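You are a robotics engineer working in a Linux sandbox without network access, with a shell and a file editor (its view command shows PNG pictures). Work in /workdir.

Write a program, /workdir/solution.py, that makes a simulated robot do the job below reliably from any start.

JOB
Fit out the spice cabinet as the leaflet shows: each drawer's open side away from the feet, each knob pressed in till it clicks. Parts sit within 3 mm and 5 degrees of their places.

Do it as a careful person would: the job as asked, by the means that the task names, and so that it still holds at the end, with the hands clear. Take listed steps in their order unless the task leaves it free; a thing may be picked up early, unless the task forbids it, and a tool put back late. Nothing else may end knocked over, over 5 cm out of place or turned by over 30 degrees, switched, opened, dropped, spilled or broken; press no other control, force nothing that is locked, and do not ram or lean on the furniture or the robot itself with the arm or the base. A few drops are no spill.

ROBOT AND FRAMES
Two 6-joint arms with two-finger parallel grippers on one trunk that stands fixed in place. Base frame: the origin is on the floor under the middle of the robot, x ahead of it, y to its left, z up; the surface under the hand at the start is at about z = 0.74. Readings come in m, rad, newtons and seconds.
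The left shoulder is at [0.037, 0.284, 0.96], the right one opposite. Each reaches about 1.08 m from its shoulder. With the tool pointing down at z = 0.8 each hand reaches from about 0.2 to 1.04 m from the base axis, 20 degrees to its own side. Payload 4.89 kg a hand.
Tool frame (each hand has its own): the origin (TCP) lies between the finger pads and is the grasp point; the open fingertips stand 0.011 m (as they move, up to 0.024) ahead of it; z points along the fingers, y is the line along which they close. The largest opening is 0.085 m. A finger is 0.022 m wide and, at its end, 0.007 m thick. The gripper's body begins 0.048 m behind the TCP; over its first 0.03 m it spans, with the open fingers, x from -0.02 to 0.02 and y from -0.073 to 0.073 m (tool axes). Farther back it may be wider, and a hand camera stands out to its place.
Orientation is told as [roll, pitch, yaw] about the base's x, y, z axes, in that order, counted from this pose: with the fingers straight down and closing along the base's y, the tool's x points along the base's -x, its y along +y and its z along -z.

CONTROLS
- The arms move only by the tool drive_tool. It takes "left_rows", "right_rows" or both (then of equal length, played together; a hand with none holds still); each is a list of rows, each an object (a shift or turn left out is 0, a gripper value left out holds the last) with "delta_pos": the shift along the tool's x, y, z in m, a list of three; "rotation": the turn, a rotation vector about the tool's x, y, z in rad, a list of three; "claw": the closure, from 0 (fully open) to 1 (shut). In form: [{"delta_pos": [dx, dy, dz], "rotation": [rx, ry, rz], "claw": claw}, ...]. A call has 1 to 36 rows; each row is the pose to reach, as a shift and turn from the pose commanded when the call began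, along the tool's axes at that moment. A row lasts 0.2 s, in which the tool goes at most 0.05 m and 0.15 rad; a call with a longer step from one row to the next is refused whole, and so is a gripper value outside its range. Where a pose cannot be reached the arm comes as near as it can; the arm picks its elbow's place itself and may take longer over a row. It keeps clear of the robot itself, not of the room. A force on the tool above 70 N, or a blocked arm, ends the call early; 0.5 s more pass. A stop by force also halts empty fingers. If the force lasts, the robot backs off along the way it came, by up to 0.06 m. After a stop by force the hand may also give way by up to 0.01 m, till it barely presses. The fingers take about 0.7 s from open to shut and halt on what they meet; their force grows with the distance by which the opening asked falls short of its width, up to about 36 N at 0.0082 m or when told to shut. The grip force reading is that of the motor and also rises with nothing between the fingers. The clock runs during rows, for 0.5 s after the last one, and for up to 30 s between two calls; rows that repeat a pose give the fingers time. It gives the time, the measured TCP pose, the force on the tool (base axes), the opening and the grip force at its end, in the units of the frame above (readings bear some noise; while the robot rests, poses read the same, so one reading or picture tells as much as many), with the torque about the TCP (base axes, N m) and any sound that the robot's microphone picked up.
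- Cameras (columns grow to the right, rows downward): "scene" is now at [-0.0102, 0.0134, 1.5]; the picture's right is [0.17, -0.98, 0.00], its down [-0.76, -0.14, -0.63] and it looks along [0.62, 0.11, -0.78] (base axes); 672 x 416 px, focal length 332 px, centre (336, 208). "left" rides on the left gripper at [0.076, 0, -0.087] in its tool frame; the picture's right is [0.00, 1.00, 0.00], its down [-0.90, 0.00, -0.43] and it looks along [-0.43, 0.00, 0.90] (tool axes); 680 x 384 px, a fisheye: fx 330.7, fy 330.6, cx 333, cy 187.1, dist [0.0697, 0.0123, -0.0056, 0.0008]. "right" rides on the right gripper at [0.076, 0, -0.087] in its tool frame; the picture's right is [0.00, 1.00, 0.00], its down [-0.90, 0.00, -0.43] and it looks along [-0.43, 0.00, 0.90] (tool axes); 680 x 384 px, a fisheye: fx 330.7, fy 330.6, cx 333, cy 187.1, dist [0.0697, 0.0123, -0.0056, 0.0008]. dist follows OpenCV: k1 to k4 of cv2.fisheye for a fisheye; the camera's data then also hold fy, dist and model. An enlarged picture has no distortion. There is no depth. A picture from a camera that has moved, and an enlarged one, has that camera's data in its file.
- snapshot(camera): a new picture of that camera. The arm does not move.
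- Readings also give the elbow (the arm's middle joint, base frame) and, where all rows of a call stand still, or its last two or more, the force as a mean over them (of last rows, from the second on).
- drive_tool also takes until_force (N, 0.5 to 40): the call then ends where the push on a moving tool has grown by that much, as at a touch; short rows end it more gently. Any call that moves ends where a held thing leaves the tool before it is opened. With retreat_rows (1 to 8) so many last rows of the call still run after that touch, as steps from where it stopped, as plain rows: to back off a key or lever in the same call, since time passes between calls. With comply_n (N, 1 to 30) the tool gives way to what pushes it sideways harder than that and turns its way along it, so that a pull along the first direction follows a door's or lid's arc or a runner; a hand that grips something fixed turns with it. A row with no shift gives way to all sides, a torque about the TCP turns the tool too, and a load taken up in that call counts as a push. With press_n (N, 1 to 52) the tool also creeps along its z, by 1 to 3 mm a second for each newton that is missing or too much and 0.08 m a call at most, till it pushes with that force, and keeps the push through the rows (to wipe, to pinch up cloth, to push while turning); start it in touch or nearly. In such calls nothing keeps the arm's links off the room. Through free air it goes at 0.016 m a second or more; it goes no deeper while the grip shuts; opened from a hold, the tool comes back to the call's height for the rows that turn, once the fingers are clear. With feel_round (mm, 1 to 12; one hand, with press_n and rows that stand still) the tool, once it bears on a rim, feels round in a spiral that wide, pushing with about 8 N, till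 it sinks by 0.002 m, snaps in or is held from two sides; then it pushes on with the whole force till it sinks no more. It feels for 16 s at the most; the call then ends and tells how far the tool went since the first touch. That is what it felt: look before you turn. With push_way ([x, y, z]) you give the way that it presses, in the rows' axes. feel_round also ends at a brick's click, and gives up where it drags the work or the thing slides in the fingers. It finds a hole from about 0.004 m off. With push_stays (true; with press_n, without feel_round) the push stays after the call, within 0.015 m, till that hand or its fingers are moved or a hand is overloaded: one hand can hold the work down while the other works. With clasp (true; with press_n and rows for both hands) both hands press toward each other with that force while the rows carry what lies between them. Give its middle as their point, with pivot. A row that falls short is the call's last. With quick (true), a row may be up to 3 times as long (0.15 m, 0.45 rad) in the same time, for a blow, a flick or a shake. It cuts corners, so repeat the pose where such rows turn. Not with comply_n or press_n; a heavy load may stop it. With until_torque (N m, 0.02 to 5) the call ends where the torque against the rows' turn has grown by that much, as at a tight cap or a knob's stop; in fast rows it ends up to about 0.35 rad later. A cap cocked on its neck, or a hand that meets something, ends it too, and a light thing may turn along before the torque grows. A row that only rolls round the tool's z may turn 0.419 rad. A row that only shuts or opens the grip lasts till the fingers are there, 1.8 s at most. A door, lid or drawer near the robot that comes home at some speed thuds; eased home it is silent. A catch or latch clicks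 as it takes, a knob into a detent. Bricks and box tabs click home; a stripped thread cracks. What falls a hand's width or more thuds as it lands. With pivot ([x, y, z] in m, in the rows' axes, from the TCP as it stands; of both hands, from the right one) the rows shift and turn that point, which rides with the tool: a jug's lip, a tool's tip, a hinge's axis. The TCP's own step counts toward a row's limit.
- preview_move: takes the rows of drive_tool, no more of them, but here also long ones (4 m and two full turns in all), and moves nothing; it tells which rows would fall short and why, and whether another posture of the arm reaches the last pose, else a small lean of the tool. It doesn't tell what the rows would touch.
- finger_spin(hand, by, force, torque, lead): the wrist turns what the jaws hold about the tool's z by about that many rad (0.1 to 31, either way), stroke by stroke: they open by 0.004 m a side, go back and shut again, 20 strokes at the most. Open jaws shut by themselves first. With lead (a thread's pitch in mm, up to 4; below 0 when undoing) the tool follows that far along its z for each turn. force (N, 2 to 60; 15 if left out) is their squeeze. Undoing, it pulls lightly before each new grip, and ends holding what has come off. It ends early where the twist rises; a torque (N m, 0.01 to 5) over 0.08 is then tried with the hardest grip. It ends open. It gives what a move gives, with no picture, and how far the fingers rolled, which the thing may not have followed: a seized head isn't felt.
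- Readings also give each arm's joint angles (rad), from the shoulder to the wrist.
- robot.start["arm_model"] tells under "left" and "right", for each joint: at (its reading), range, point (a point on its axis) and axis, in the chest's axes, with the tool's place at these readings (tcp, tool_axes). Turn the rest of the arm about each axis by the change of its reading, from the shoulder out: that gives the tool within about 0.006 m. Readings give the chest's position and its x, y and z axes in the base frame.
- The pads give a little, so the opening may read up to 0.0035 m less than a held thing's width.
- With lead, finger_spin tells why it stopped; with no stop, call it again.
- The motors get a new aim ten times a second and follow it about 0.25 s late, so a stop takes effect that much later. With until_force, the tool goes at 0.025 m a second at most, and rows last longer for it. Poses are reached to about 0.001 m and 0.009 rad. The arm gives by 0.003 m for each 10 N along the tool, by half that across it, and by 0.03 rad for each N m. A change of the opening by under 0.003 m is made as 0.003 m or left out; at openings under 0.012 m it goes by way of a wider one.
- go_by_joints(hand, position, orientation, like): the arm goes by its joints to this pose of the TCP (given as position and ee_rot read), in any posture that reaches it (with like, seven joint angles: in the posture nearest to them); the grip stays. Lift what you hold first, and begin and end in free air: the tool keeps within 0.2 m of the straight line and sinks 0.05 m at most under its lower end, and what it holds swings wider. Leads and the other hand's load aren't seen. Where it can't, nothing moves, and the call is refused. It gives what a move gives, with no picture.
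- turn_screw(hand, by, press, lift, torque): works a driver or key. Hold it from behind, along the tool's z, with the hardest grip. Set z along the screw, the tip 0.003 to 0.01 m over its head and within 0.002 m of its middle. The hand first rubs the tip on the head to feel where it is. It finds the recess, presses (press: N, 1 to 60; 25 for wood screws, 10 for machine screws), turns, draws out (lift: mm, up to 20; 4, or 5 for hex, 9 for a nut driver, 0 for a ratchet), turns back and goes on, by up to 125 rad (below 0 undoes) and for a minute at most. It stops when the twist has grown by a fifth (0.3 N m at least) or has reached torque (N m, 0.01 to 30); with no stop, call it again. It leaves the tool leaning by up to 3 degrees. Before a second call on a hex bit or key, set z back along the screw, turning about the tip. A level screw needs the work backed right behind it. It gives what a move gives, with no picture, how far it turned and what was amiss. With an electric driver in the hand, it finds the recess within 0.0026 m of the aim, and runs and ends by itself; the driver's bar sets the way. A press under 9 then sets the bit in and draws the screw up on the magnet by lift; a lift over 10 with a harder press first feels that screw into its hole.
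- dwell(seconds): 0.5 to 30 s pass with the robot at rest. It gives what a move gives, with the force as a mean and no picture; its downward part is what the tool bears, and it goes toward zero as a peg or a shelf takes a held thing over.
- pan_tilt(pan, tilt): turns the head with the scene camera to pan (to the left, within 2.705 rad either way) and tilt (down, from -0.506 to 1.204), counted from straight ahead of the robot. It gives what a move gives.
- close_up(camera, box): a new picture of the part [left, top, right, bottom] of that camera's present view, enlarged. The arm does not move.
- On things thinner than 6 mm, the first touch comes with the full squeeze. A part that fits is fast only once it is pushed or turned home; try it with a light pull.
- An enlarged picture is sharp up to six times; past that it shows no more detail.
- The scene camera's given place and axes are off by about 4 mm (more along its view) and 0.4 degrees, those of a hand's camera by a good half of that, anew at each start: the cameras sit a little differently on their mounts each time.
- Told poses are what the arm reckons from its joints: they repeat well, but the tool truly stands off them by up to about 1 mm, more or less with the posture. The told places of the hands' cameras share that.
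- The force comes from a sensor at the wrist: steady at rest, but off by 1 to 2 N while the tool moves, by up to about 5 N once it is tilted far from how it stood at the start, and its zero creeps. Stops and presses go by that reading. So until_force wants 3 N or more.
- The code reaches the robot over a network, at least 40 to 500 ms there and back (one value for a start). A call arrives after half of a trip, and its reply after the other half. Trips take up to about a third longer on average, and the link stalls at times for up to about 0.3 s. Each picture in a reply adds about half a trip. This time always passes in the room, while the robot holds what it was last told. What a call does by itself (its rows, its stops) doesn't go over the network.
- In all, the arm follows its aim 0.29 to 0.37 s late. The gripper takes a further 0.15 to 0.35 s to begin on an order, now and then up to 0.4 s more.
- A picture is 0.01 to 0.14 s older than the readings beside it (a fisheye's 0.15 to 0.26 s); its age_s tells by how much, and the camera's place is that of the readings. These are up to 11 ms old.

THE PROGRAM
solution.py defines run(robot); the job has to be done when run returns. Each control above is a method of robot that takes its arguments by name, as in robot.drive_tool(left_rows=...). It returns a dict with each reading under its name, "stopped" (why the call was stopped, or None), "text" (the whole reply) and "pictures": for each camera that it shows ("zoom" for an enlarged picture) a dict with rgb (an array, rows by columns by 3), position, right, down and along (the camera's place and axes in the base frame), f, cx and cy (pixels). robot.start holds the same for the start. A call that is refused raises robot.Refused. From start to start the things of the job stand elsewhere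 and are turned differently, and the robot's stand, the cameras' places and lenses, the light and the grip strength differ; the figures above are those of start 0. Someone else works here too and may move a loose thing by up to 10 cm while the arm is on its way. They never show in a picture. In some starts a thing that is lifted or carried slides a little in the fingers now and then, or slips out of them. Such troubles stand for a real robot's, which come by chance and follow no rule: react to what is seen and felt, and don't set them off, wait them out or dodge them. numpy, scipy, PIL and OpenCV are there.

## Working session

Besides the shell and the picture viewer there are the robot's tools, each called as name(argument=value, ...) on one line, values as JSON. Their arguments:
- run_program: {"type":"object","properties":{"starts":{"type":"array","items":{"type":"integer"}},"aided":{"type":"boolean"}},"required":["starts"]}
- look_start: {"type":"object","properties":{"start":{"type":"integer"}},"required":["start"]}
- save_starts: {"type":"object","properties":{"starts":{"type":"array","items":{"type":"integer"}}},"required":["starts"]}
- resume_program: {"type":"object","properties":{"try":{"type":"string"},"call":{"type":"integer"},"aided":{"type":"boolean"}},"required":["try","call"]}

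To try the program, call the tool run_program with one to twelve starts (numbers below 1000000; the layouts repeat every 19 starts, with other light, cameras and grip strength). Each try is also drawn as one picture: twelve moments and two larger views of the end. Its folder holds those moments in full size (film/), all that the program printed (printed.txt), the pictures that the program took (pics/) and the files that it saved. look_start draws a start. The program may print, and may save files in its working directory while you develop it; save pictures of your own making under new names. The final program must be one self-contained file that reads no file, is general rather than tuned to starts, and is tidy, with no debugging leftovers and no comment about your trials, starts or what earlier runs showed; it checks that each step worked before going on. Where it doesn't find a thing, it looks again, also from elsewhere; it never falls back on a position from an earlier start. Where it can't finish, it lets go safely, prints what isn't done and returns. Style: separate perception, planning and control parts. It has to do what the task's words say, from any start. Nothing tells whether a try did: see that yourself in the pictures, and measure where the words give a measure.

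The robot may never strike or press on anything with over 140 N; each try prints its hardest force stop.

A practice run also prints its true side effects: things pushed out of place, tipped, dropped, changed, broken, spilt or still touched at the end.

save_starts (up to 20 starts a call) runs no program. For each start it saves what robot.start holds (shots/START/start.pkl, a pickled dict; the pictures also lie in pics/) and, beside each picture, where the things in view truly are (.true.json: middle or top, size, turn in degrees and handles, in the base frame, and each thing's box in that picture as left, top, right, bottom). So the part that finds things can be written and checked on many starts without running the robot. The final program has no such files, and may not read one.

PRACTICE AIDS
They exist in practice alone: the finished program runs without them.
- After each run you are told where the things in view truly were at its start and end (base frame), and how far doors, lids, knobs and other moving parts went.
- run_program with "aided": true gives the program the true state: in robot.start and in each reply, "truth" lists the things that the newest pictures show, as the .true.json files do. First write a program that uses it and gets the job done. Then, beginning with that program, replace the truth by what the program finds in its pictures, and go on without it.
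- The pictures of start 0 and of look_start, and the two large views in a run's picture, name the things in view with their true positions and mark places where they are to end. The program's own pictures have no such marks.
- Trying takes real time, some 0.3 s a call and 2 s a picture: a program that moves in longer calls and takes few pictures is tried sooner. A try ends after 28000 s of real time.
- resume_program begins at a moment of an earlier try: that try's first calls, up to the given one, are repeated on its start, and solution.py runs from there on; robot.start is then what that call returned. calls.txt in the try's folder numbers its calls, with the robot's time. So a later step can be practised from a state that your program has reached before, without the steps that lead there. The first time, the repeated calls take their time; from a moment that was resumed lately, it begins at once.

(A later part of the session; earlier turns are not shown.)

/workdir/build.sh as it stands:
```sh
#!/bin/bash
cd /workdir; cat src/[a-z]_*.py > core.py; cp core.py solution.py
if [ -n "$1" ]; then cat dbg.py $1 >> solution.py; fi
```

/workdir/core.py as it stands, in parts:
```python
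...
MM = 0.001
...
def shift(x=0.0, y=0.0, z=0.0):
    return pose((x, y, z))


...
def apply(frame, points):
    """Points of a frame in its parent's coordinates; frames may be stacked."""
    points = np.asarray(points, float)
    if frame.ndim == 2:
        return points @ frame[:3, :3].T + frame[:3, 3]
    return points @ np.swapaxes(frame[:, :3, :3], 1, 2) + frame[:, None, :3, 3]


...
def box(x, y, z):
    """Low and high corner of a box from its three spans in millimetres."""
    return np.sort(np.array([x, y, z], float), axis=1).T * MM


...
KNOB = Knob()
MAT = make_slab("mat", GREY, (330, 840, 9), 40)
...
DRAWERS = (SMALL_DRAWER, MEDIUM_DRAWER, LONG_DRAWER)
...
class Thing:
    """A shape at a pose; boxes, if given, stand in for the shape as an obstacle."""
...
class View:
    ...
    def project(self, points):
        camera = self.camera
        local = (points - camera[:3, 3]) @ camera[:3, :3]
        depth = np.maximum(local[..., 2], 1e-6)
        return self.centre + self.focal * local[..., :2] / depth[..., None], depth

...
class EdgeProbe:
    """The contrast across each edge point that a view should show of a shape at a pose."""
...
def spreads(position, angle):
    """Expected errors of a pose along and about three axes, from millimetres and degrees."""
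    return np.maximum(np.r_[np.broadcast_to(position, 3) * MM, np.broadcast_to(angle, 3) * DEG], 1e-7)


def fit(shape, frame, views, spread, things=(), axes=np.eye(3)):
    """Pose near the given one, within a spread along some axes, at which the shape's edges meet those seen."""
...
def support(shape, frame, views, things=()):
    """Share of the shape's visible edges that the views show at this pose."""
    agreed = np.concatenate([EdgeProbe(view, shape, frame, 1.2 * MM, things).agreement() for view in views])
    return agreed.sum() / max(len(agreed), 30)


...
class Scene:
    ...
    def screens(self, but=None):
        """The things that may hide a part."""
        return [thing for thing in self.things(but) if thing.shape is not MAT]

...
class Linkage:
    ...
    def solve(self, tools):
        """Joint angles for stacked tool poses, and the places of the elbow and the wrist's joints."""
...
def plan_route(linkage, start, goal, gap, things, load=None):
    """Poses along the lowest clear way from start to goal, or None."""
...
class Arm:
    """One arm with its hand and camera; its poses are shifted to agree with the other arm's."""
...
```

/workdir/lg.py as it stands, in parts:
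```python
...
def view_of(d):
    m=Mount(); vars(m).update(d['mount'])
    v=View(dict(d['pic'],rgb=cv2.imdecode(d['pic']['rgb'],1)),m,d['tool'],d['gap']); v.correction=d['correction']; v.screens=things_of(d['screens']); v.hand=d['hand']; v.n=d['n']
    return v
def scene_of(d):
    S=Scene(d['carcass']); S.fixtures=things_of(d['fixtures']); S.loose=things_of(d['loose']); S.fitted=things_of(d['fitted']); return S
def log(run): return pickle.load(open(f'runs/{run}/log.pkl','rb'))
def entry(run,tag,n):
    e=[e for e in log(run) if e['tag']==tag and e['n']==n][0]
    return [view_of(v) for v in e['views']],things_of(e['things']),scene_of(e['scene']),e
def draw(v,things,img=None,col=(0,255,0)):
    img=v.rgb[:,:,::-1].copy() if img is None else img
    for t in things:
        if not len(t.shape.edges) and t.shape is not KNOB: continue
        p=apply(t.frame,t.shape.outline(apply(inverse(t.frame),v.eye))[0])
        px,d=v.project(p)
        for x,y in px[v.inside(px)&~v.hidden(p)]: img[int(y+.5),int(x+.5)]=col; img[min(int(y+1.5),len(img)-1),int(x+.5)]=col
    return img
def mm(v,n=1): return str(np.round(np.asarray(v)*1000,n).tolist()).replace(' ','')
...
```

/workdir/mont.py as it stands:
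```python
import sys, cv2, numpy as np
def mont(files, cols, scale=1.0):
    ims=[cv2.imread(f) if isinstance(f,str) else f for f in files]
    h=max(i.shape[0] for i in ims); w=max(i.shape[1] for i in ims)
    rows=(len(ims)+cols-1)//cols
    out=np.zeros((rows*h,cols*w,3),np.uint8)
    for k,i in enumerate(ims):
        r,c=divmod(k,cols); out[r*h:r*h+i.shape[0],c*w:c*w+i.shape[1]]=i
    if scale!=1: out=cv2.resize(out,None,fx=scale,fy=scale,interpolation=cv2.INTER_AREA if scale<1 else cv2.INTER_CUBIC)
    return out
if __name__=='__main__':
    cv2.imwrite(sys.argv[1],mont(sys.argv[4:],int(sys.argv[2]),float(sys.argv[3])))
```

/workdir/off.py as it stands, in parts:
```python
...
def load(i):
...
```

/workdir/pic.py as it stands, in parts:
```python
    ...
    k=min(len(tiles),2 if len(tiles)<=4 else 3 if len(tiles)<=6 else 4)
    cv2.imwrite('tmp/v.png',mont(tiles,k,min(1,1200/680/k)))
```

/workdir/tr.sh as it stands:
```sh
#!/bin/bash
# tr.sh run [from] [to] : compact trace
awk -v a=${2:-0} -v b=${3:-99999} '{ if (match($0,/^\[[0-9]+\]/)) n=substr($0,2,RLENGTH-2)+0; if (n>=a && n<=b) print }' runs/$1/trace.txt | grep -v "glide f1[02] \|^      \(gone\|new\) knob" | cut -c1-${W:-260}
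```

```bash
cd /workdir; export OMP_NUM_THREADS=1; cat > t5.py <<'E'
from core import *
import pickle
from mont import mont
st=pickle.load(open('shots/16/start.pkl','rb'))
class R: start=st
a=Arm(R,'left')
t=a.tool
r=plan_route(a.linkage,t,a.rest,0.085,[Thing(MAT, shift(0.6, 0, 0.85), np.array([box((-400, 400), (-700, 700), (-110, 0))]))])
ang,j=a.linkage.solve(np.array(r))
for i in range(len(r)): print(i+1,np.round(r[i][:3,3],2),np.round(j[i],2).tolist())
ims=[cv2.imread(f'shots/{s}/pics/000_scene.png') for s in range(19)]
for s,im in enumerate(ims): cv2.putText(im,str(s),(300,400),0,1.5,(0,255,255),3)
cv2.imwrite('tmp/v.png',mont(ims,4,0.52))
E
python3 t5.py | tail -12
```

```text
5 [0.53 0.27 1.09] [[0.03, 0.42, 1.38], [0.42, 0.44, 1.33], [0.43, 0.31, 1.33], [0.53, 0.31, 1.32]]
6 [0.52 0.3  1.09] [[0.02, 0.41, 1.38], [0.4, 0.47, 1.33], [0.42, 0.34, 1.33], [0.52, 0.35, 1.33]]
7 [0.52 0.33 1.09] [[0.01, 0.41, 1.38], [0.39, 0.5, 1.33], [0.42, 0.37, 1.33], [0.52, 0.4, 1.33]]
8 [0.51 0.36 1.1 ] [[0.0, 0.4, 1.38], [0.37, 0.53, 1.34], [0.42, 0.4, 1.34], [0.51, 0.44, 1.33]]
9 [0.51 0.4  1.1 ] [[0.0, 0.39, 1.38], [0.36, 0.56, 1.34], [0.42, 0.44, 1.34], [0.51, 0.48, 1.33]]
10 [0.5  0.43 1.1 ] [[0.01, 0.39, 1.38], [0.35, 0.59, 1.35], [0.41, 0.47, 1.35], [0.5, 0.52, 1.33]]
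11 [0.5  0.46 1.1 ] [[0.02, 0.39, 1.38], [0.34, 0.61, 1.35], [0.42, 0.5, 1.35], [0.5, 0.56, 1.33]]
12 [0.49 0.49 1.11] [[0.03, 0.39, 1.38], [0.33, 0.64, 1.35], [0.42, 0.54, 1.35], [0.49, 0.6, 1.33]]
13 [0.49 0.52 1.11] [[0.04, 0.4, 1.38], [0.32, 0.67, 1.36], [0.42, 0.57, 1.36], [0.49, 0.64, 1.32]]
14 [0.48 0.56 1.11] [[0.05, 0.41, 1.38], [0.32, 0.7, 1.36], [0.42, 0.61, 1.36], [0.48, 0.68, 1.32]]
15 [0.48 0.59 1.12] [[0.07, 0.43, 1.38], [0.31, 0.73, 1.37], [0.42, 0.65, 1.37], [0.48, 0.72, 1.32]]
16 [0.47 0.62 1.12] [[0.08, 0.45, 1.38], [0.31, 0.77, 1.37], [0.42, 0.69, 1.37], [0.47, 0.76, 1.32]]
```

View /workdir/tmp/v.png

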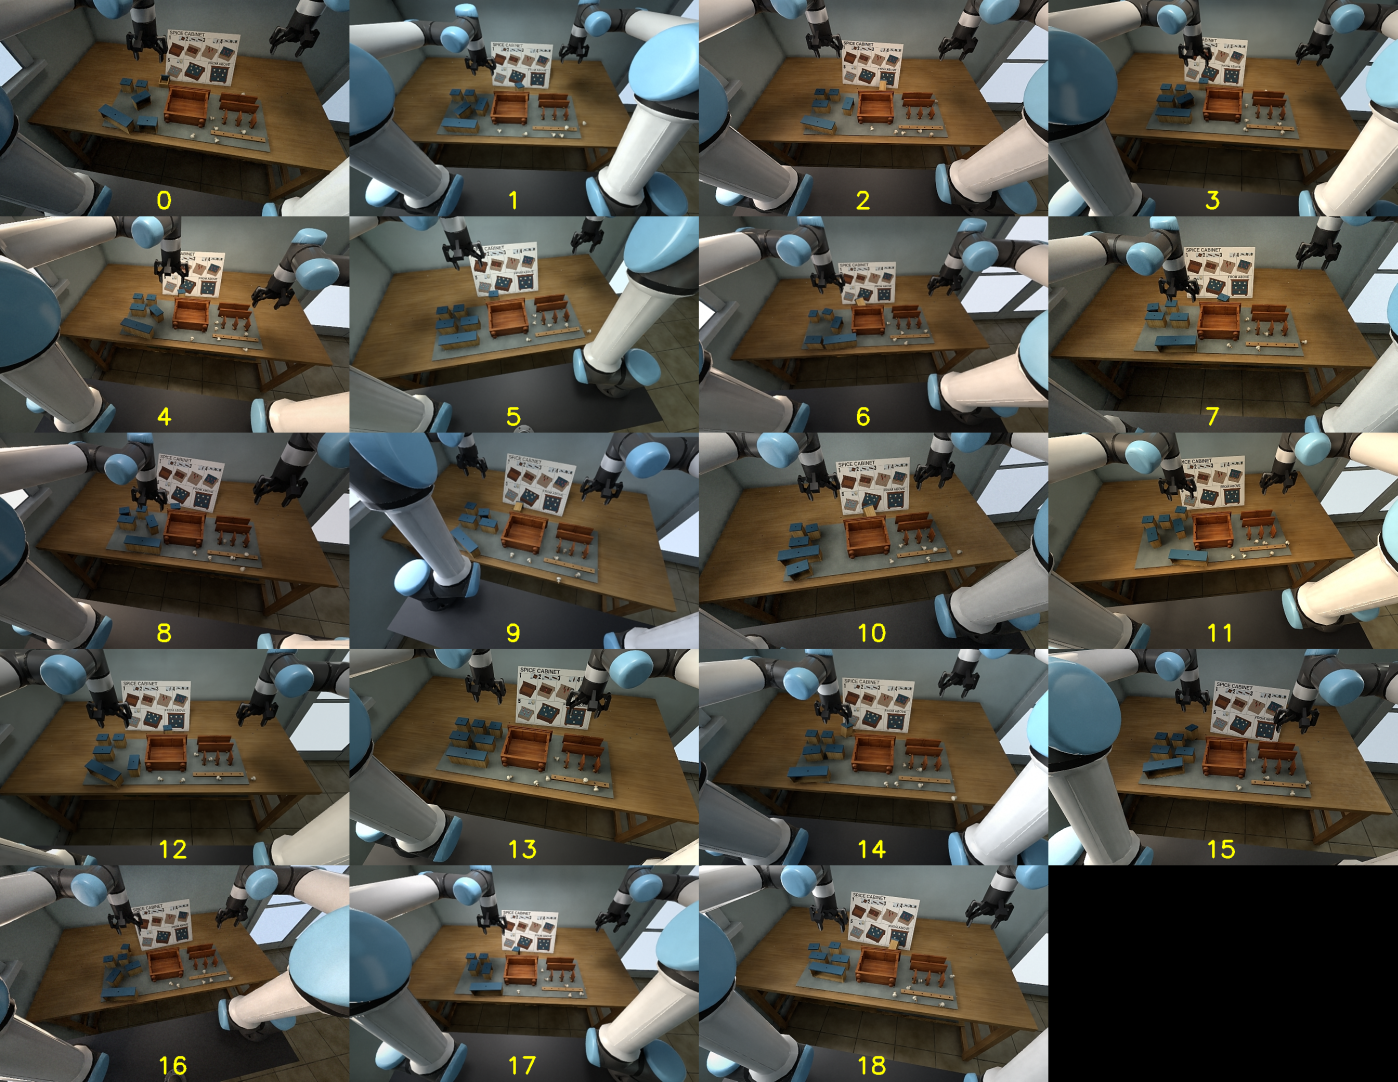

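```bash
cd /workdir; cat > x7.py <<'E'

def main(job):
    r=job.robot
    for i,(p,t) in enumerate([(1.2,0.1),(0.9,0.45),(-1.2,0.1),(-0.9,0.45),(0,0.1),(0,-0.5)]):
        r.pan_tilt(pan=p,tilt=t); r.snapshot(camera='scene')
E
./build.sh x7.py
```

```text
(no output)
```

run_program(starts=[16], aided=true)

```text
start 16: the program ran to its end; ended at 13 s after 12 calls; force stops 0; side effects: none; picture: runs/021_start16/film.png
truly, at the start (base frame, m): three-groove shelf middle [0.635, -0.325, 0.784], turned -90.0 degrees; one-groove shelf middle [0.575, -0.325, 0.784], turned -90.0 degrees; partition middle [0.495, -0.255, 0.784], turned -90.0 degrees; partition middle [0.495, -0.325, 0.784], turned -90.0 degrees; partition middle [0.495, -0.395, 0.784], turned -90.0 degrees; small spice drawer middle [0.625, 0.318, 0.787], turned -90.0 degrees; small spice drawer middle [0.625, 0.225, 0.787], turned -90.0 degrees; small spice drawer middle [0.719, 0.211, 0.783], turned 168.0 degrees; medium spice drawer middle [0.483, 0.275, 0.787], turned -31.0 degrees; medium spice drawer middle [0.535, 0.157, 0.787], turned -74.0 degrees; long spice drawer middle [0.362, 0.239, 0.787], turned 82.0 degrees; peg knob middle [0.391, -0.068, 0.76], turned -27.0 degrees; peg knob middle [0.368, -0.272, 0.76], turned -83.0 degrees; peg knob middle [0.367, -0.109, 0.76], turned 78.0 degrees; peg knob middle [0.437, -0.302, 0.76], turned 61.0 degrees; peg knob middle [0.373, -0.326, 0.76], turned 110.0 degrees
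truly, at the end (base frame, m): three-groove shelf middle [0.635, -0.325, 0.784], turned -90.0 degrees; one-groove shelf middle [0.575, -0.325, 0.784], turned -90.0 degrees; partition middle [0.495, -0.255, 0.784], turned -90.0 degrees; partition middle [0.495, -0.325, 0.784], turned -90.0 degrees; partition middle [0.495, -0.395, 0.784], turned -90.0 degrees; small spice drawer middle [0.625, 0.318, 0.787], turned -90.0 degrees; small spice drawer middle [0.625, 0.225, 0.787], turned -90.0 degrees; small spice drawer middle [0.719, 0.211, 0.783], turned 168.0 degrees; medium spice drawer middle [0.483, 0.275, 0.787], turned -31.0 degrees; medium spice drawer middle [0.535, 0.157, 0.787], turned -74.0 degrees; long spice drawer middle [0.362, 0.239, 0.787], turned 82.0 degrees; peg knob middle [0.391, -0.068, 0.76], turned -27.0 degrees; peg knob middle [0.368, -0.272, 0.76], turned -83.0 degrees; peg knob middle [0.367, -0.109, 0.76], turned 78.0 degrees; peg knob middle [0.437, -0.302, 0.76], turned 61.0 degrees; peg knob middle [0.373, -0.326, 0.76], turned 110.0 degrees
```

```bash
cd /workdir; ls runs/021_start16/pics/*scene.png; python3 - <<'E'
import cv2,glob
from mont import mont
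f=sorted(glob.glob('runs/021_start16/pics/*scene.png'))[1:]
cv2.imwrite('tmp/v.png',mont([cv2.imread(x) for x in f[-6:]] if len(f)<=7 else [cv2.imread(x) for x in f[1::2]],2,1))
E
```

```text
runs/021_start16/pics/000_scene.png
runs/021_start16/pics/002_scene.png
runs/021_start16/pics/004_scene.png
runs/021_start16/pics/006_scene.png
runs/021_start16/pics/008_scene.png
runs/021_start16/pics/010_scene.png
runs/021_start16/pics/012_scene.png
```

View /workdir/tmp/v.png

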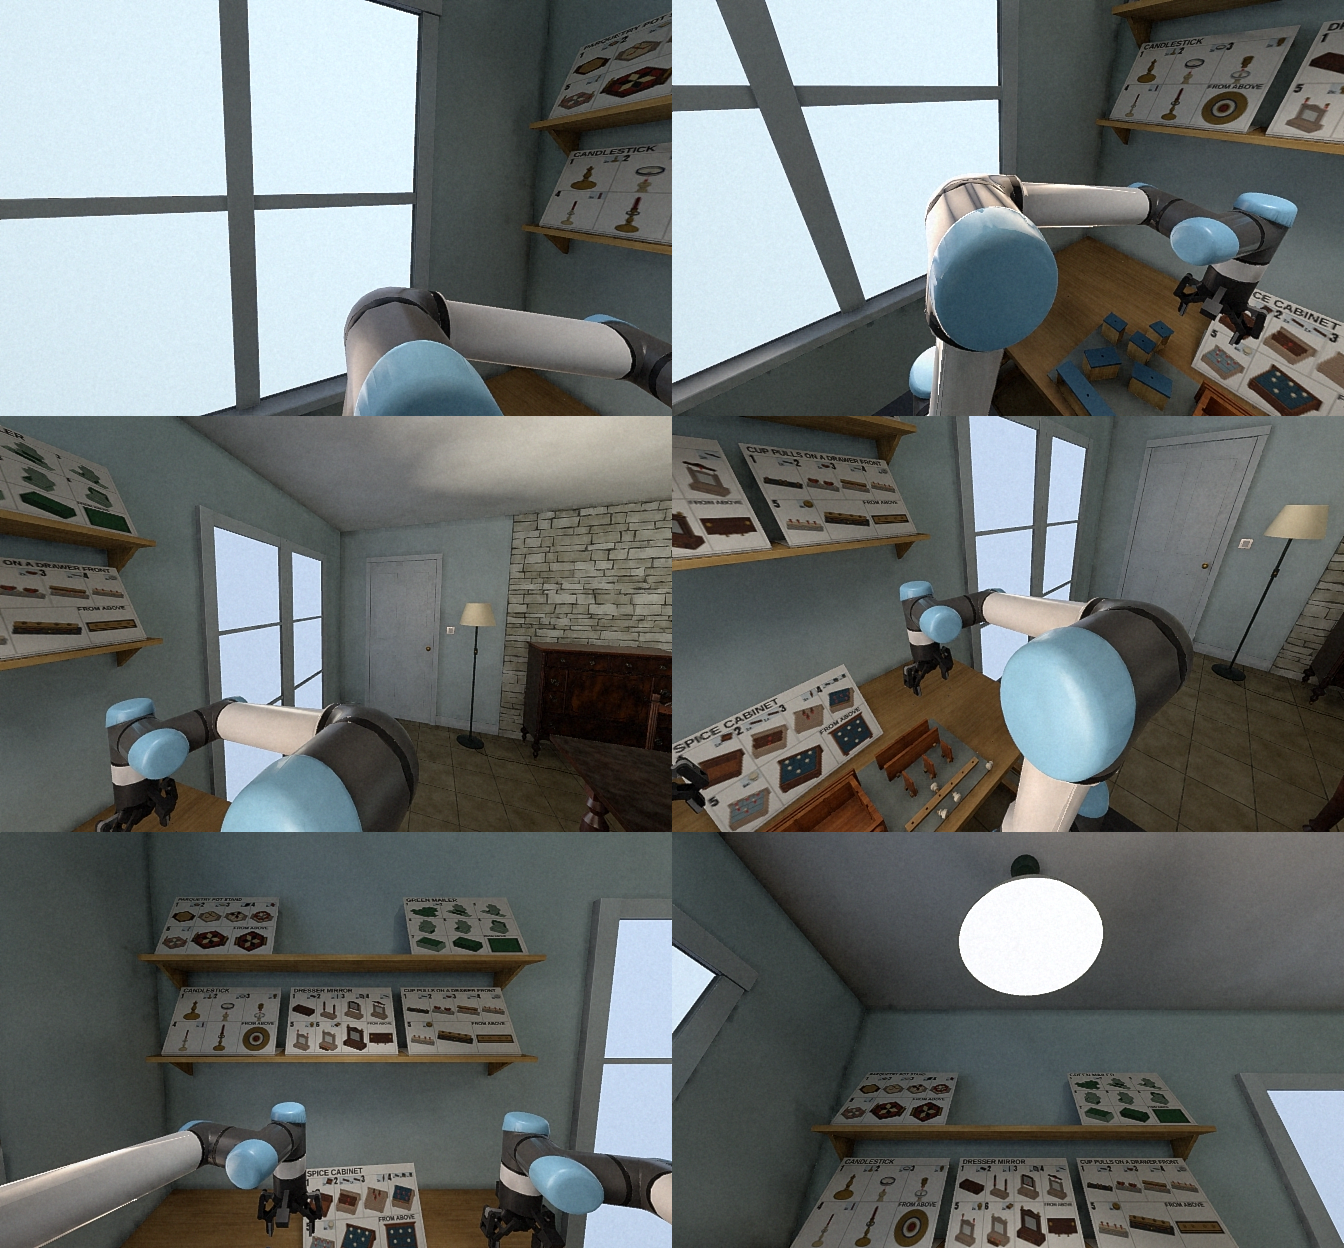

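```bash
cd /workdir; python3 - <<'E'
import json,numpy as np
def ray(n,px):
    d=json.load(open(f'runs/021_start16/pics/{n:03d}_scene.json'))
    r=np.array(d['along'])+np.array(d['right'])*(px[0]-d['cx'])/d['f']+np.array(d['down'])*(px[1]-d['cy'])/d['f']
    return np.array(d['position']),r
def at(n,px,axis,v):
    o,r=ray(n,px); return np.round(o+r*(v-o[axis])/r[axis],3)
print('far-left table corner',at(4,(418,238),2,0.74),at(10,(172,1189-832),2,0.74))
print('table back edge',at(10,(480,1189-832),2,0.74))
print('table right corner',at(8,(958-672,662-416),2,0.74))
for x in (0.9,0.95,1.0,1.05):
  print(x,'shelf front',at(10,(148,1059-832),0,x),at(10,(537,1059-832),0,x),at(4,(1098-672,122),0,x),at(8,(928-672,537-416),0,x), 'bracket',at(10,(183,1077-832),0,x+0.1))
for y in (0.78,0.82,0.86): print(y,'sill',at(4,(0,385),1,y),at(4,(250,300),1,y),'frame',at(4,(335,100),1,y),'mullion',at(4,(175,290),1,y))
E
```

```text
far-left table corner [1.124 0.754 0.74 ] [1.137 0.786 0.74 ]
table back edge [ 1.134 -0.693  0.74 ]
table right corner [ 0.914 -0.815  0.74 ]
0.9 shelf front [0.9   0.675 1.414] [ 0.9   -0.727  1.413] [0.9   0.671 1.413] [ 0.9   -0.718  1.412] bracket [1.    0.615 1.323]
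0.95 shelf front [0.95  0.713 1.405] [ 0.95  -0.767  1.405] [0.95  0.703 1.406] [ 0.95  -0.752  1.405] bracket [1.05  0.646 1.31 ]
1.0 shelf front [1.    0.75  1.396] [ 1.    -0.808  1.396] [1.    0.735 1.399] [ 1.    -0.787  1.398] bracket [1.1   0.677 1.298]
1.05 shelf front [1.05  0.788 1.387] [ 1.05  -0.849  1.387] [1.05  0.767 1.393] [ 1.05  -0.822  1.392] bracket [1.15  0.708 1.285]
0.78 sill [-0.4    0.78   0.955] [0.142 0.78  0.857] frame [0.527 0.78  1.499] mullion [-0.051  0.78   1.019]
0.82 sill [-0.421  0.82   0.922] [0.152 0.82  0.819] frame [0.558 0.82  1.497] mullion [-0.053  0.82   0.99 ]
0.86 sill [-0.442  0.86   0.889] [0.161 0.86  0.78 ] frame [0.59  0.86  1.495] mullion [-0.054  0.86   0.961]
```

```bash
cd /workdir; for r in 13 14 15 17 18; do echo "== $r"; grep -n "MISHAP" runs/020_start$r/trace.txt | cut -c1-120; done; W=230 ./tr.sh 020_start14 600 | grep -v "align\|  update" | grep -B12 -A12 MISHAP | cut -c1-230
```

```text
== 13
149:[373] MISHAP in insert the small drawer has slipped
158:[391] MISHAP in take the small drawer is no longer where it was
288:[697] MISHAP in press the left arm has no clear way
330:[779] MISHAP in put_down the knob has slipped
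== 14
335:[844] MISHAP in take the fingers did not get hold of the knob
366:[900] MISHAP in finish the knob is not in its seat
== 15
51:[117] MISHAP in insert the three-groove shelf has slipped
168:[432] MISHAP in glide the medium drawer has slipped
223:[582] MISHAP in attempt the knob is not where it was seen
== 17
131:[316] MISHAP in glide the small drawer has slipped
364:[858] MISHAP in insert the knob has slipped
== 18
190:[511] MISHAP in take the long drawer is no longer where it was
[794]  take right c8.3 w21 pick37(cam-0.5) place60 rel3.0
[799]    taken gap20.8 refit [0.8,1.1,-0.3][0.0,-0.0,0.1] off [0.3,0.0,-0.3][-0.0,-0.0,0.0]
[805]    in_hand [0.6,-0.2,-0.3][0.0,2.0,0.0] knob [530.0,96.0,865.0] tilt2.0 b0.77 ['0.77', '1.00', '0.26']
[810]    in_hand [0.5,-0.3,-0.5][-0.6,-1.3,-0.9] knob [529.0,97.0,865.0] tilt1.9 b0.83 ['0.83', '0.86', '0.24']
[820]    feel True 7 ..-1>-0.2,0.3,0.1 ..-1>0.2,0.6,0.6 ..-1>0.7,0.1,0.6 ..-1>0.9,0.5,0.3 ..-1>0.6,0.7,0.4
[826]    ! drive_tool  ['heard: snap'] t2.2 after lift-off ['[530.0,98.0,880.0]']
[826]    glide f35 left [0.6,0.1,12.2] F [-3.7 -4.5 24.7]
[827]    pressed 0.2
[831]    inspect knob [530.0,98.0,841.0] tilt0.0 b0.94 [0.2,0.5,0.0][-0.0,-0.0,-0.0]
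[831] ATTEMPT knob [474.2,49.2,855.6] cpu129
[836]  refine True knob [599.0,-231.0,760.0] tilt93.5 b0.94 ~peg knob e[0.0,-1.1,-0.3] tilt93 dyaw160.0
[836]  take right c3.3 w21 pick49(cam+0.7) place45 rel3.0
[844] MISHAP in take the fingers did not get hold of the knob
[846]  LOOK_ROUND [599.0,-231.0,760.0]
[854] ATTEMPT knob [474.2,49.3,855.6] cpu133
[858]  refine True knob [647.0,-183.0,758.0] tilt75.0 b0.94 ~peg knob e[-0.1,-0.2,-0.3] tilt76 dyaw59.0
[858]  take right c1.8 w21 pick45(cam-0.7) place30 rel3.0
[864]    taken gap20.8 refit [1.0,0.0,0.1][-0.1,0.1,0.1] off [-0.2,0.0,-0.1][0.0,0.1,0.0]
[871]    in_hand [-4.7,-0.2,-1.5][-0.9,-36.4,-1.4] knob [472.0,45.0,863.0] tilt36.4 b0.80 ~peg knob e[-1.9,-5.0,-2.0] tilt1 dyaw80.9 ['0.80', '0.00', '0.13']
[876]    in_hand [1.9,0.5,-2.7][-0.4,-4.0,-0.8] knob [473.0,47.0,867.0] tilt4.0 b0.72 ~peg knob e[-2.5,-5.5,-1.1] tilt36 dyaw81.0 ['0.72', '0.64', '0.33']
[881]    in_hand [-0.1,0.6,1.4][-5.2,8.4,-10.4] knob [476.0,50.0,864.0] tilt14.3 b0.75 ~peg knob e[0.0,-5.0,-1.8] tilt40 dyaw79.4 ['0.75', '0.39', '0.69']
[889]    feel True 7 ..-1>-0.1,0.6,-0.3 ..-1>0.1,0.5,-0.1 ..-1>0.3,0.2,-0.0 ..-1>0.5,-0.2,0.0 ..-1>0.3,-0.2,1.3
[895]    glide f35 left [3.0,2.3,6.9] F [ 3.2  3.6 15.5]
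[896]    pressed -5.1
[899]    glide f40 left [1.5,2.3,6.9] F [ 2.3  3.7 14.8]
[900]    pressed -5.1
[900] MISHAP in finish the knob is not in its seat
[906]    inspect None 
[906]  LOOK_ROUND [474.0,49.0,856.0]
[914] ATTEMPT knob [474.2,49.3,855.6] cpu142
[918]  refine True knob [467.0,43.0,845.0] tilt94.1 b0.87 ~peg knob e[-0.2,0.1,-0.4] tilt93 dyaw-20.0
[918]  take right c3.9 w21 pick49(cam+0.8) place45 rel3.0
[923]    taken gap20.8 refit [0.2,0.2,-0.1][-1.3,0.4,-0.0] off [0.2,0.0,-0.7][0.0,0.2,0.0]
[929]    in_hand [-0.2,0.5,0.0][0.2,-0.9,-0.2] knob [475.0,50.0,863.0] tilt1.5 b0.93 ~peg knob e[0.8,1.2,0.3] tilt0 dyaw-98.9 ['0.93', '0.87', '0.17']
[974]    feel False 44 ..-1>0.0,0.7,-0.3 ..-1>-0.2,0.6,0.4 ..-1>-0.2,0.6,2.9 ..-1>-0.3,0.6,5.2 +1..>-2.1,0.2,5.4 .+1.>-1.4,-0.4,5.0 -1..>1.7,-0.8,5.1 -1..>3.1,0.8,4.8 .-1.>2.2,1.6,4.9 .-1.>1.0,2.6,4.8 +1..>-0.8,2.2,5.1 +1..>-1.0,2
[978]    draw_out True 6.4
[984]    in_hand [0.3,-0.3,-2.7][-0.8,19.1,1.1] knob [473.0,48.0,867.0] tilt18.9 b0.89 ~peg knob e[-0.4,0.7,-0.5] tilt19 dyaw-98.4 ['0.88', '0.67', '0.92']
[989]    in_hand [-0.0,-0.3,0.2][0.1,0.9,-0.3] knob [474.0,49.0,864.0] tilt1.1 b0.89 ~peg knob e[0.2,0.7,-0.1] tilt0 dyaw-98.3 ['0.89', '0.60', '0.93']
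[997]    feel True 7 ..-1>-0.4,-0.2,0.2 ..-1>-0.3,0.4,0.3 ..-1>-0.2,-0.2,0.0 ..-1>-0.3,0.4,-0.3 ..-1>-0.1,0.5,0.0
```

```bash
cd /workdir; export OMP_NUM_THREADS=1; python3 lg.py 020_start14 in_hand:871 in_hand:881
```

```text
(no output)
```

View /workdir/tmp/v.png

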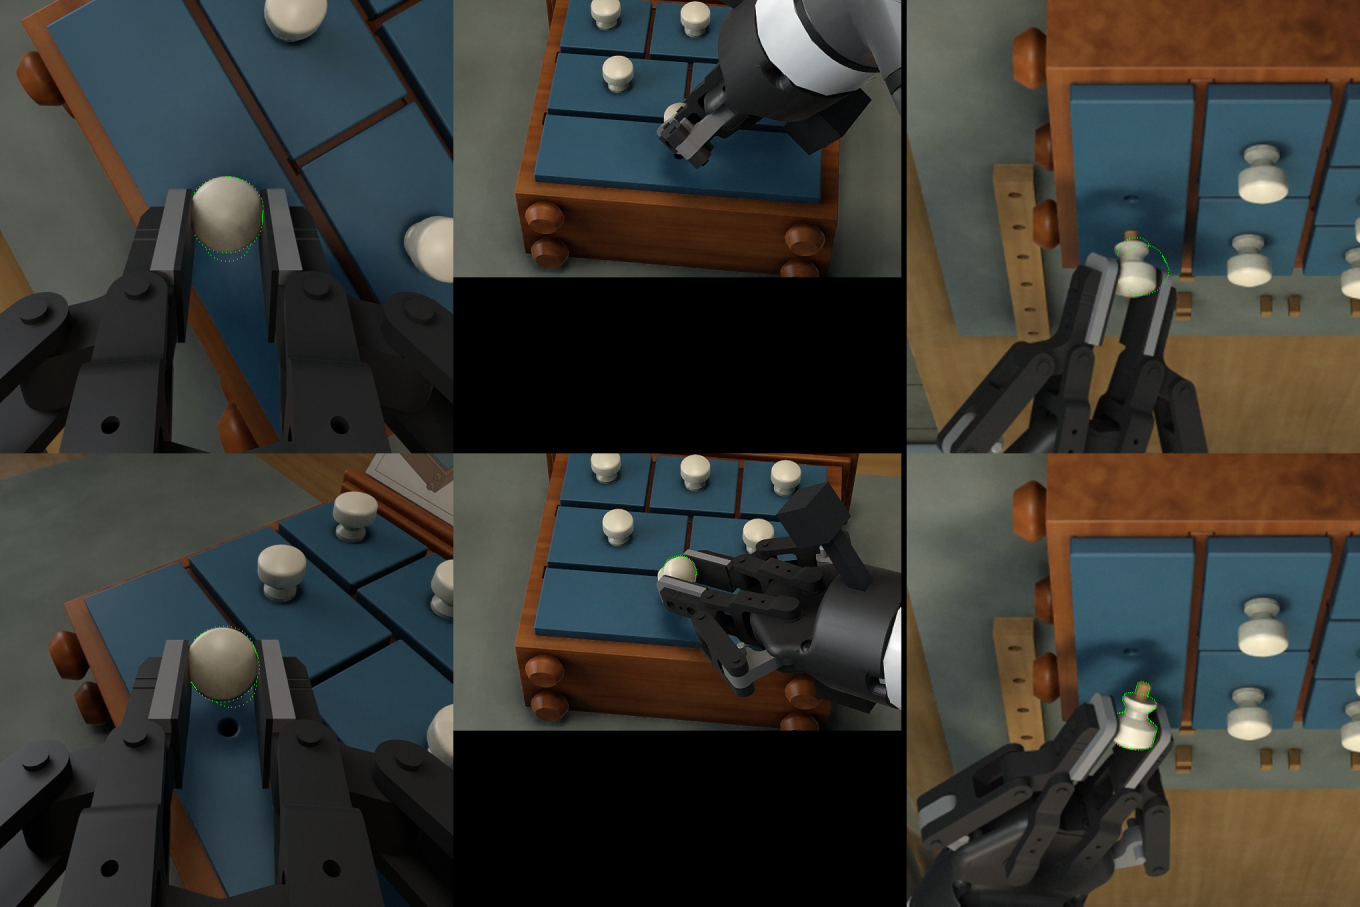

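```bash
cd /workdir; sed -n '/^class EdgeProbe/,/^def calibrate/p' src/c_perception.py
```

```text
class EdgeProbe:
    """The contrast across each edge point that a view should show of a shape at a pose."""

    def __init__(self, view, shape, frame, reach, things=()):
        eye = view.eye
        points, directions, self.blur = shape.outline(apply(inverse(frame), eye))
        points, directions = apply(frame, points), directions @ frame[:3, :3].T
        pixels, depth = view.project(points)
        slant = np.linalg.norm(np.cross(directions, unit(points - eye)), axis=1)
        keep = view.inside(pixels, 5) & (slant > 0.25) & ~view.hidden(points, things)
        self.points, directions, pixels, self.blur = points[keep], directions[keep], pixels[keep], self.blur[keep]
        self.across = unit(np.cross(directions, self.points - eye))
        self.pixel = np.median(depth[keep]) / view.focal if keep.any() else MM
        reach = max(reach, 2.5 * self.pixel)
        count = int(min(np.ceil(reach / (0.5 * self.pixel)), 60))
        self.offsets = np.linspace(-reach, reach, 2 * count + 1)
        self.strength = np.zeros((len(self.points), len(self.offsets)))
        if keep.any():
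            self._measure(view, pixels, directions, 0.5 * max(2 * self.pixel, reach / count))

    def _measure(self, view, pixels, directions, half_step):
        along = unit(view.project(self.points + 0.1 * MM * directions)[0] - pixels)
        sideways = (view.project(self.points + 0.1 * MM * self.across)[0] - pixels) / (0.1 * MM)

        def sample(offsets):
            line = pixels[:, None] + sideways[:, None] * offsets[None, :, None]
            return sum(cv2.remap(view.contrast, (line + along[:, None] * run).astype(np.float32), None,
                                 cv2.INTER_LINEAR, borderMode=cv2.BORDER_REPLICATE)
                       for run in (-3, -1.5, 0, 1.5, 3)) / 5

        trust = view.trust[tuple(pixels.round().astype(int).T[::-1])][:, None]
        self.strength = np.linalg.norm(trust * (sample(self.offsets + half_step) - sample(self.offsets - half_step)), axis=2)

    def jacobian(self, about):
        """How far each point moves across its edge for a shift and a turn about a point."""
        return np.c_[self.across, np.cross(self.points - about, self.across)]

    def peaks(self):
        """Offset to the picture's edge at each point, and whether there is one."""
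        strength, rows = self.strength, np.arange(len(self.points))
        is_peak = (strength[:, 1:-1] >= strength[:, :-2]) & (strength[:, 1:-1] > strength[:, 2:])
        nearness = np.exp(-0.7 * (self.offsets[1:-1] / self.offsets[-1]) ** 2)
        merit = strength[:, 1:-1] * nearness * is_peak
        best = merit.argmax(1) + 1
        before, peak, after = (strength[rows, best + step] for step in (-1, 0, 1))
        fraction = np.clip(0.5 * (before - after) / np.minimum(before - 2 * peak + after, -1e-9), -1, 1)
        return (self.offsets[best] + fraction * (self.offsets[1] - self.offsets[0]),
                merit[rows, best - 1] > 0.045)

    def agreement(self):
        """Whether the picture has an edge right at each point."""
        offsets, found = self.peaks()
        return found & (np.abs(offsets) < 0.25 * MM + 0.8 * self.pixel + self.blur)


def robust_step(jacobian, offsets, scatter, spread, away, cutoff):
    """Least-squares step that ignores stray edges and stays near a prior that lies `away` back."""
    step = np.zeros(jacobian.shape[1])
    prior = np.diag(1 / np.square(spread))
    for _ in range(6):
        weights = 1 / (1 + ((offsets - jacobian @ step) / cutoff) ** 2) / (3 * scatter) ** 2
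        weighted = jacobian.T * weights
        step = np.linalg.solve(weighted @ jacobian + prior, weighted @ offsets - prior @ away)
    return step


def snap(shape, frame, views, spread, basis, things):
    """Search all round a pose for the one whose edges lie on the strongest contrast."""
    reach = min(2.5 * (max(spread[:3]) + 0.5 * shape.radius * max(spread[3:])), 30 * MM)
    about = apply(frame, shape.middle)
    probes = [EdgeProbe(view, shape, frame, reach, things) for view in views]
    steps = np.zeros((1, 6))
    for scale in (1, 0.45, 0.2, 0.1):
        trials = steps[RANDOM.integers(len(steps), size=1500)] + RANDOM.normal(size=(1500, 6)) * spread * scale
        steps = np.r_[steps, trials]
        scores = np.zeros(len(steps))
        for probe in probes:
            if len(probe.points):
                pitch = probe.offsets[1] - probe.offsets[0]
                width = 2 * int(0.12 * reach * scale / pitch) + 1
                merit = cv2.dilate(np.tanh(probe.strength / 0.2).astype(np.float32), np.ones((1, width)))
                merit = cv2.blur(merit, (width, 1))
                index = np.round((steps @ (probe.jacobian(about) @ basis).T - probe.offsets[0]) / pitch).astype(int)
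                scores += merit[np.arange(len(merit)), index.clip(0, merit.shape[1] - 1)].sum(1)
        steps = steps[np.argsort(-scores)[:25]]
    return nudged(frame, basis @ steps[0], about)


def spreads(position, angle):
    """Expected errors of a pose along and about three axes, from millimetres and degrees."""
    return np.maximum(np.r_[np.broadcast_to(position, 3) * MM, np.broadcast_to(angle, 3) * DEG], 1e-7)


def fit(shape, frame, views, spread, things=(), axes=np.eye(3)):
    """Pose near the given one, within a spread along some axes, at which the shape's edges meet those seen."""
    start, about, basis = frame, apply(frame, shape.middle), np.kron(np.eye(2), axes)
    frame = snap(shape, frame, views, spread, basis, things)
    for reach in np.array([2.0, 1.4, 1.0, 0.7, 0.7]) * MM:
        centre = apply(frame, shape.middle)
        rows = []
        for view in views:
            probe = EdgeProbe(view, shape, frame, reach, things)
            offsets, found = probe.peaks()
            scatter = 0.04 * MM + 0.25 * probe.pixel + 0.5 * probe.blur
            rows.append(np.c_[probe.jacobian(centre), offsets, scatter][found])
        rows = np.concatenate(rows)
        away = np.r_[centre - about, rotation_vector(frame @ inverse(start))]
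        step = robust_step(rows[:, :6] @ basis, rows[:, 6], rows[:, 7], spread, away @ basis, reach / 4 + rows[:, 7])
        frame = nudged(frame, basis @ step, centre)
    return frame


def support(shape, frame, views, things=()):
    """Share of the shape's visible edges that the views show at this pose."""
    agreed = np.concatenate([EdgeProbe(view, shape, frame, 1.2 * MM, things).agreement() for view in views])
    return agreed.sum() / max(len(agreed), 30)


def calibrate(views, carcass, carcass_spread, mount_spread):
```

```bash
cd /workdir; export OMP_NUM_THREADS=1; cat > t6.py <<'E'
from lg import *
import glob
for run in sorted(glob.glob('runs/019*')+glob.glob('runs/020*')):
    run=run[5:]
    for e in log(run):
        if e['tag']=='in_hand' and e['things'][0][0]=='knob' and len(e['views'])==3:
            V=[view_of(v) for v in e['views']]; S=scene_of(e['scene']); th=S.screens(); r=e['things'][0][1]
            f=fit(KNOB,r,V[2:],spreads(2,2),th)
            d=V[2].project(apply(f,KNOB.middle))[0]-V[2].project(apply(r,KNOB.middle))[0]
            print(run,e['n'],[len(EdgeProbe(v,KNOB,r,MM,th).points) for v in V],['%.2f'%support(KNOB,r,[v],th) for v in V],'side-only',mm(apply(f,KNOB.middle)-apply(r,KNOB.middle)),'%.2f'%support(KNOB,f,V[2:],th),V[2].hand)
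E
python3 t6.py | cut -c1-130
```

```text
019_start4 581 [112, 0, 97] ['0.72', '0.00', '0.60'] side-only [0.0,-1.0,0.4] 0.91 left
019_start4 616 [119, 71, 123] ['0.83', '0.87', '0.84'] side-only [-0.6,1.2,0.5] 0.85 left
019_start4 655 [117, 0, 47] ['0.78', '0.00', '0.51'] side-only [-0.0,-1.1,0.4] 0.86 left
019_start4 693 [114, 0, 89] ['0.84', '0.00', '0.30'] side-only [0.4,0.2,-0.9] 0.32 left
019_start4 698 [116, 0, 48] ['0.67', '0.00', '0.81'] side-only [-0.0,-0.6,0.1] 0.93 left
019_start4 703 [116, 0, 50] ['0.70', '0.00', '0.74'] side-only [0.1,-0.7,0.1] 0.89 left
019_start4 774 [65, 24, 109] ['0.60', '0.80', '0.25'] side-only [-4.8,2.2,0.3] 0.86 right
019_start4 829 [43, 31, 124] ['0.95', '1.00', '0.14'] side-only [-3.3,-0.2,-1.6] 0.29 left
019_start5 585 [64, 76, 24] ['0.69', '0.95', '0.57'] side-only [-0.6,-0.5,-0.3] 0.83 left
019_start5 621 [93, 87, 72] ['0.84', '0.94', '0.96'] side-only [0.1,-0.7,-0.2] 1.00 left
019_start5 655 [68, 44, 123] ['0.71', '0.98', '0.85'] side-only [0.3,-2.1,-0.9] 0.82 left
019_start5 660 [52, 47, 121] ['0.69', '0.98', '0.74'] side-only [0.1,-1.8,-0.8] 0.77 left
019_start5 722 [44, 76, 43] ['0.75', '0.86', '0.21'] side-only [-5.5,-1.1,2.7] 0.30 left
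019_start5 777 [111, 70, 133] ['0.78', '0.76', '0.74'] side-only [0.1,0.7,-0.4] 0.81 right
019_start5 811 [53, 54, 106] ['0.83', '0.69', '0.90'] side-only [-0.0,-0.7,-0.1] 0.90 left
019_start5 816 [60, 55, 111] ['0.83', '0.64', '0.21'] side-only [-5.3,-0.3,0.8] 0.80 left
019_start5 821 [54, 59, 115] ['0.67', '0.66', '0.14'] side-only [-5.1,-0.5,0.8] 0.81 left
020_start13 585 [93, 43, 84] ['0.78', '0.91', '0.75'] side-only [0.1,-1.1,-0.0] 0.95 left
020_start13 590 [90, 46, 85] ['0.80', '0.96', '0.95'] side-only [0.2,-1.3,-0.2] 0.95 left
020_start13 626 [119, 76, 108] ['0.86', '0.80', '0.12'] side-only [5.4,0.2,1.2] 0.32 left
020_start13 681 [68, 0, 30] ['0.82', '0.00', '0.70'] side-only [-0.6,0.1,0.0] 0.83 right
020_start13 686 [69, 0, 41] ['0.71', '0.00', '0.93'] side-only [-0.3,0.4,-0.1] 1.00 right
020_start13 744 [117, 5, 96] ['0.78', '0.17', '0.84'] side-only [0.1,-0.1,0.0] 0.82 left
020_start13 749 [108, 11, 96] ['0.92', '0.03', '0.35'] side-only [-5.9,-0.6,0.5] 0.89 left
020_start13 807 [105, 57, 128] ['0.79', '0.96', '0.77'] side-only [-0.0,0.6,-0.1] 0.77 right
020_start13 812 [105, 54, 127] ['0.81', '0.93', '0.87'] side-only [-0.0,0.1,-0.1] 0.89 right
020_start13 864 [117, 22, 115] ['0.87', '0.53', '0.90'] side-only [-0.0,0.4,0.3] 0.90 left
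020_start14 567 [109, 77, 97] ['0.78', '0.79', '0.79'] side-only [0.1,-0.2,0.3] 0.85 left
020_start14 606 [66, 80, 118] ['0.85', '0.80', '0.09'] side-only [-2.9,3.3,-8.0] 0.26 left
020_start14 642 [45, 76, 119] ['0.91', '0.49', '0.87'] side-only [-0.0,0.3,0.2] 0.89 left
020_start14 647 [44, 75, 119] ['0.91', '0.25', '0.87'] side-only [-0.1,0.4,0.2] 0.88 left
020_start14 727 [120, 85, 92] ['0.74', '0.75', '0.87'] side-only [0.0,-0.9,-0.1] 0.89 left
020_start14 732 [125, 77, 92] ['0.88', '0.78', '0.16'] side-only [-6.1,-0.6,0.3] 0.74 left
020_start14 805 [56, 51, 121] ['0.71', '0.98', '0.25'] side-only [-5.3,-0.4,0.4] 0.87 left
020_start14 810 [71, 50, 123] ['0.82', '0.80', '0.28'] side-only [-5.3,0.0,0.1] 0.89 left
020_start14 871 [71, 0, 76] ['0.80', '0.00', '0.13'] side-only [-6.0,0.9,-2.0] 0.30 left
020_start14 876 [61, 47, 119] ['0.69', '0.83', '0.31'] side-only [-2.3,-0.2,0.6] 0.63 left
020_start14 881 [77, 44, 115] ['0.71', '0.50', '0.68'] side-only [0.4,1.3,0.7] 0.72 left
020_start14 929 [120, 29, 116] ['0.92', '0.73', '0.19'] side-only [-5.3,0.2,0.3] 0.91 left
020_start14 984 [108, 25, 91] ['0.91', '0.60', '0.88'] side-only [-0.1,0.9,0.4] 0.93 left
020_start14 989 [103, 48, 108] ['0.85', '0.56', '0.78'] side-only [0.1,1.4,0.5] 0.85 left
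020_start15 610 [118, 79, 118] ['0.82', '0.90', '0.08'] side-only [4.2,-0.6,3.7] 0.22 left
020_start15 644 [104, 82, 122] ['0.88', '0.88', '0.31'] side-only [5.2,3.4,-3.0] 0.28 left
020_start15 682 [106, 94, 119] ['0.87', '0.85', '0.12'] side-only [3.1,3.5,-6.4] 0.18 left
020_start15 740 [112, 22, 104] ['0.77', '0.73', '0.04'] side-only [-4.1,-1.0,0.6] 0.35 left
020_start15 745 [110, 28, 110] ['0.90', '0.93', '0.23'] side-only [-4.6,-1.6,-0.6] 0.88 left
020_start15 750 [116, 20, 107] ['0.87', '0.67', '0.03'] side-only [-5.8,-1.3,0.9] 0.27 left
020_start15 804 [119, 0, 28] ['0.71', '0.00', '0.80'] side-only [-0.1,-0.1,-0.2] 0.70 right
020_start15 809 [124, 0, 37] ['0.72', '0.00', '0.89'] side-only [0.1,0.8,-0.2] 0.89 right
020_start15 814 [123, 0, 45] ['0.84', '0.00', '0.04'] side-only [-5.7,1.1,0.6] 0.67 right
020_start15 862 [45, 79, 46] ['0.67', '0.84', '0.09'] side-only [-6.1,-1.4,-0.2] 0.72 left
020_start17 564 [53, 83, 105] ['0.79', '0.53', '0.30'] side-only [-5.2,-1.2,1.0] 0.72 left
020_start17 569 [53, 85, 105] ['0.70', '0.78', '0.20'] side-only [-5.8,-1.3,-0.2] 0.70 left
020_start17 574 [62, 82, 94] ['0.55', '0.78', '0.13'] side-only [-6.1,-0.9,0.0] 0.62 left
020_start17 609 [106, 92, 121] ['0.92', '0.73', '0.12'] side-only [-4.2,-1.4,-0.8] 0.78 left
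020_start17 667 [112, 90, 121] ['0.68', '0.24', '0.33'] side-only [-0.4,-0.4,1.0] 0.75 left
020_start17 672 [112, 86, 121] ['0.58', '0.23', '0.64'] side-only [-0.2,0.3,0.4] 0.65 left
020_start17 677 [129, 83, 106] ['0.74', '0.75', '0.14'] side-only [3.2,1.6,-1.6] 0.19 left
020_start17 732 [69, 30, 91] ['0.77', '1.00', '0.90'] side-only [0.1,0.5,-0.2] 0.90 right
020_start17 737 [68, 34, 102] ['0.68', '1.00', '0.93'] side-only [0.1,0.4,-0.3] 0.87 right
020_start17 816 [109, 73, 121] ['0.54', '0.71', '0.75'] side-only [0.1,1.2,-0.1] 0.80 right
020_start17 821 [117, 74, 122] ['0.66', '0.76', '0.80'] side-only [-0.1,0.7,0.1] 0.85 right
020_start17 826 [117, 73, 123] ['0.60', '0.63', '0.79'] side-only [-0.2,0.3,0.2] 0.88 right
020_start17 899 [45, 81, 61] ['0.98', '0.52', '0.62'] side-only [-0.1,-0.8,-0.2] 0.70 left
020_start17 904 [45, 81, 57] ['0.80', '0.63', '0.67'] side-only [-0.1,-0.4,-0.2] 0.72 left
020_start17 909 [46, 81, 59] ['0.83', '0.86', '0.63'] side-only [-0.0,-1.1,-0.3] 0.76 left
020_start18 583 [110, 84, 107] ['0.65', '0.93', '0.91'] side-only [0.2,0.7,-0.2] 0.92 right
020_start18 588 [119, 84, 116] ['0.68', '0.94', '0.91'] side-only [0.1,0.8,-0.3] 0.89 right
020_start18 623 [124, 60, 109] ['0.88', '1.00', '0.21'] side-only [2.4,3.3,-5.1] 0.46 left
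020_start18 661 [120, 56, 126] ['0.85', '1.00', '0.90'] side-only [0.1,-0.8,-0.3] 0.96 left
020_start18 712 [127, 81, 109] ['0.67', '0.75', '0.84'] side-only [0.3,-1.2,-0.4] 0.86 left
020_start18 765 [109, 0, 101] ['0.83', '0.00', '0.93'] side-only [0.1,-0.5,-0.2] 0.94 left
020_start18 770 [109, 10, 107] ['0.83', '0.33', '0.94'] side-only [0.3,-0.8,-0.4] 0.97 left
020_start18 807 [111, 49, 124] ['0.95', '1.00', '0.15'] side-only [-4.8,-0.5,-0.8] 0.32 left
```

```bash
cd /workdir; for x in "14 805" "14 727" "14 732" "15 745" "17 564" "15 610" "13 626" "18 623"; do set -- $x; grep "^\[$2\].*align" runs/020_start$1/trace.txt | sed -n '1p;4p' | cut -c1-100; done; python3 lg.py 020_start14 in_hand:732 >/dev/null; python3 - <<'E'
from lg import *
V,T,S,e=entry('020_start14','in_hand',732)
v=V[2]; im=draw(v,[S.carcass]); 
for t in S.fitted:
    if t.shape in DRAWERS: im=draw(v,[t],im,(0,255,255))
cv2.imwrite('tmp/v.png',cv2.resize(im,None,fx=1.5,fy=1.5))
E
```

```text
[805]    align left [-7.1,0.5,0.6][-0.0,-0.0,0.3] sup0.85 n 113
[805]    align left [3.2,0.2,0.4][-0.0,0.0,0.2] sup0.44 n 142
[727]    align left [2.0,0.5,0.5][-0.0,-0.0,0.3] sup0.97 n 117
[727]    align left [-0.8,-0.0,0.0][0.0,-0.0,0.3] sup0.92 n 124
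[732]    align left [-7.2,0.5,0.5][-0.0,-0.0,0.2] sup0.83 n 116
[732]    align left [2.4,0.1,0.2][0.0,0.0,0.0] sup0.34 n 127
[745]    align left [-6.4,-4.7,-5.1][0.0,-0.0,0.2] sup0.59 n 113
[745]    align left [5.1,0.3,0.8][0.0,0.0,0.0] sup0.36 n 125
[564]    align left [-4.4,-0.4,-1.0][0.0,0.0,0.3] sup0.70 n 57
[564]    align left [0.2,-0.2,0.3][0.0,-0.0,-0.1] sup0.43 n 109
[610]    align left [-7.7,-1.4,-2.9][-0.0,-0.0,0.1] sup0.54 n 67
[610]    align left [-1.0,-0.3,0.0][0.0,-0.0,-0.0] sup0.40 n 109
[626]    align left [-7.7,0.7,-1.5][-0.0,-0.0,0.4] sup0.50 n 66
[626]    align left [0.7,0.6,-0.4][-0.0,0.0,0.0] sup0.32 n 125
[623]    align left [1.9,6.2,-5.1][-0.0,0.0,0.4] sup0.67 n 51
[623]    align left [1.9,0.6,0.2][-0.0,0.0,-0.0] sup0.54 n 109
```

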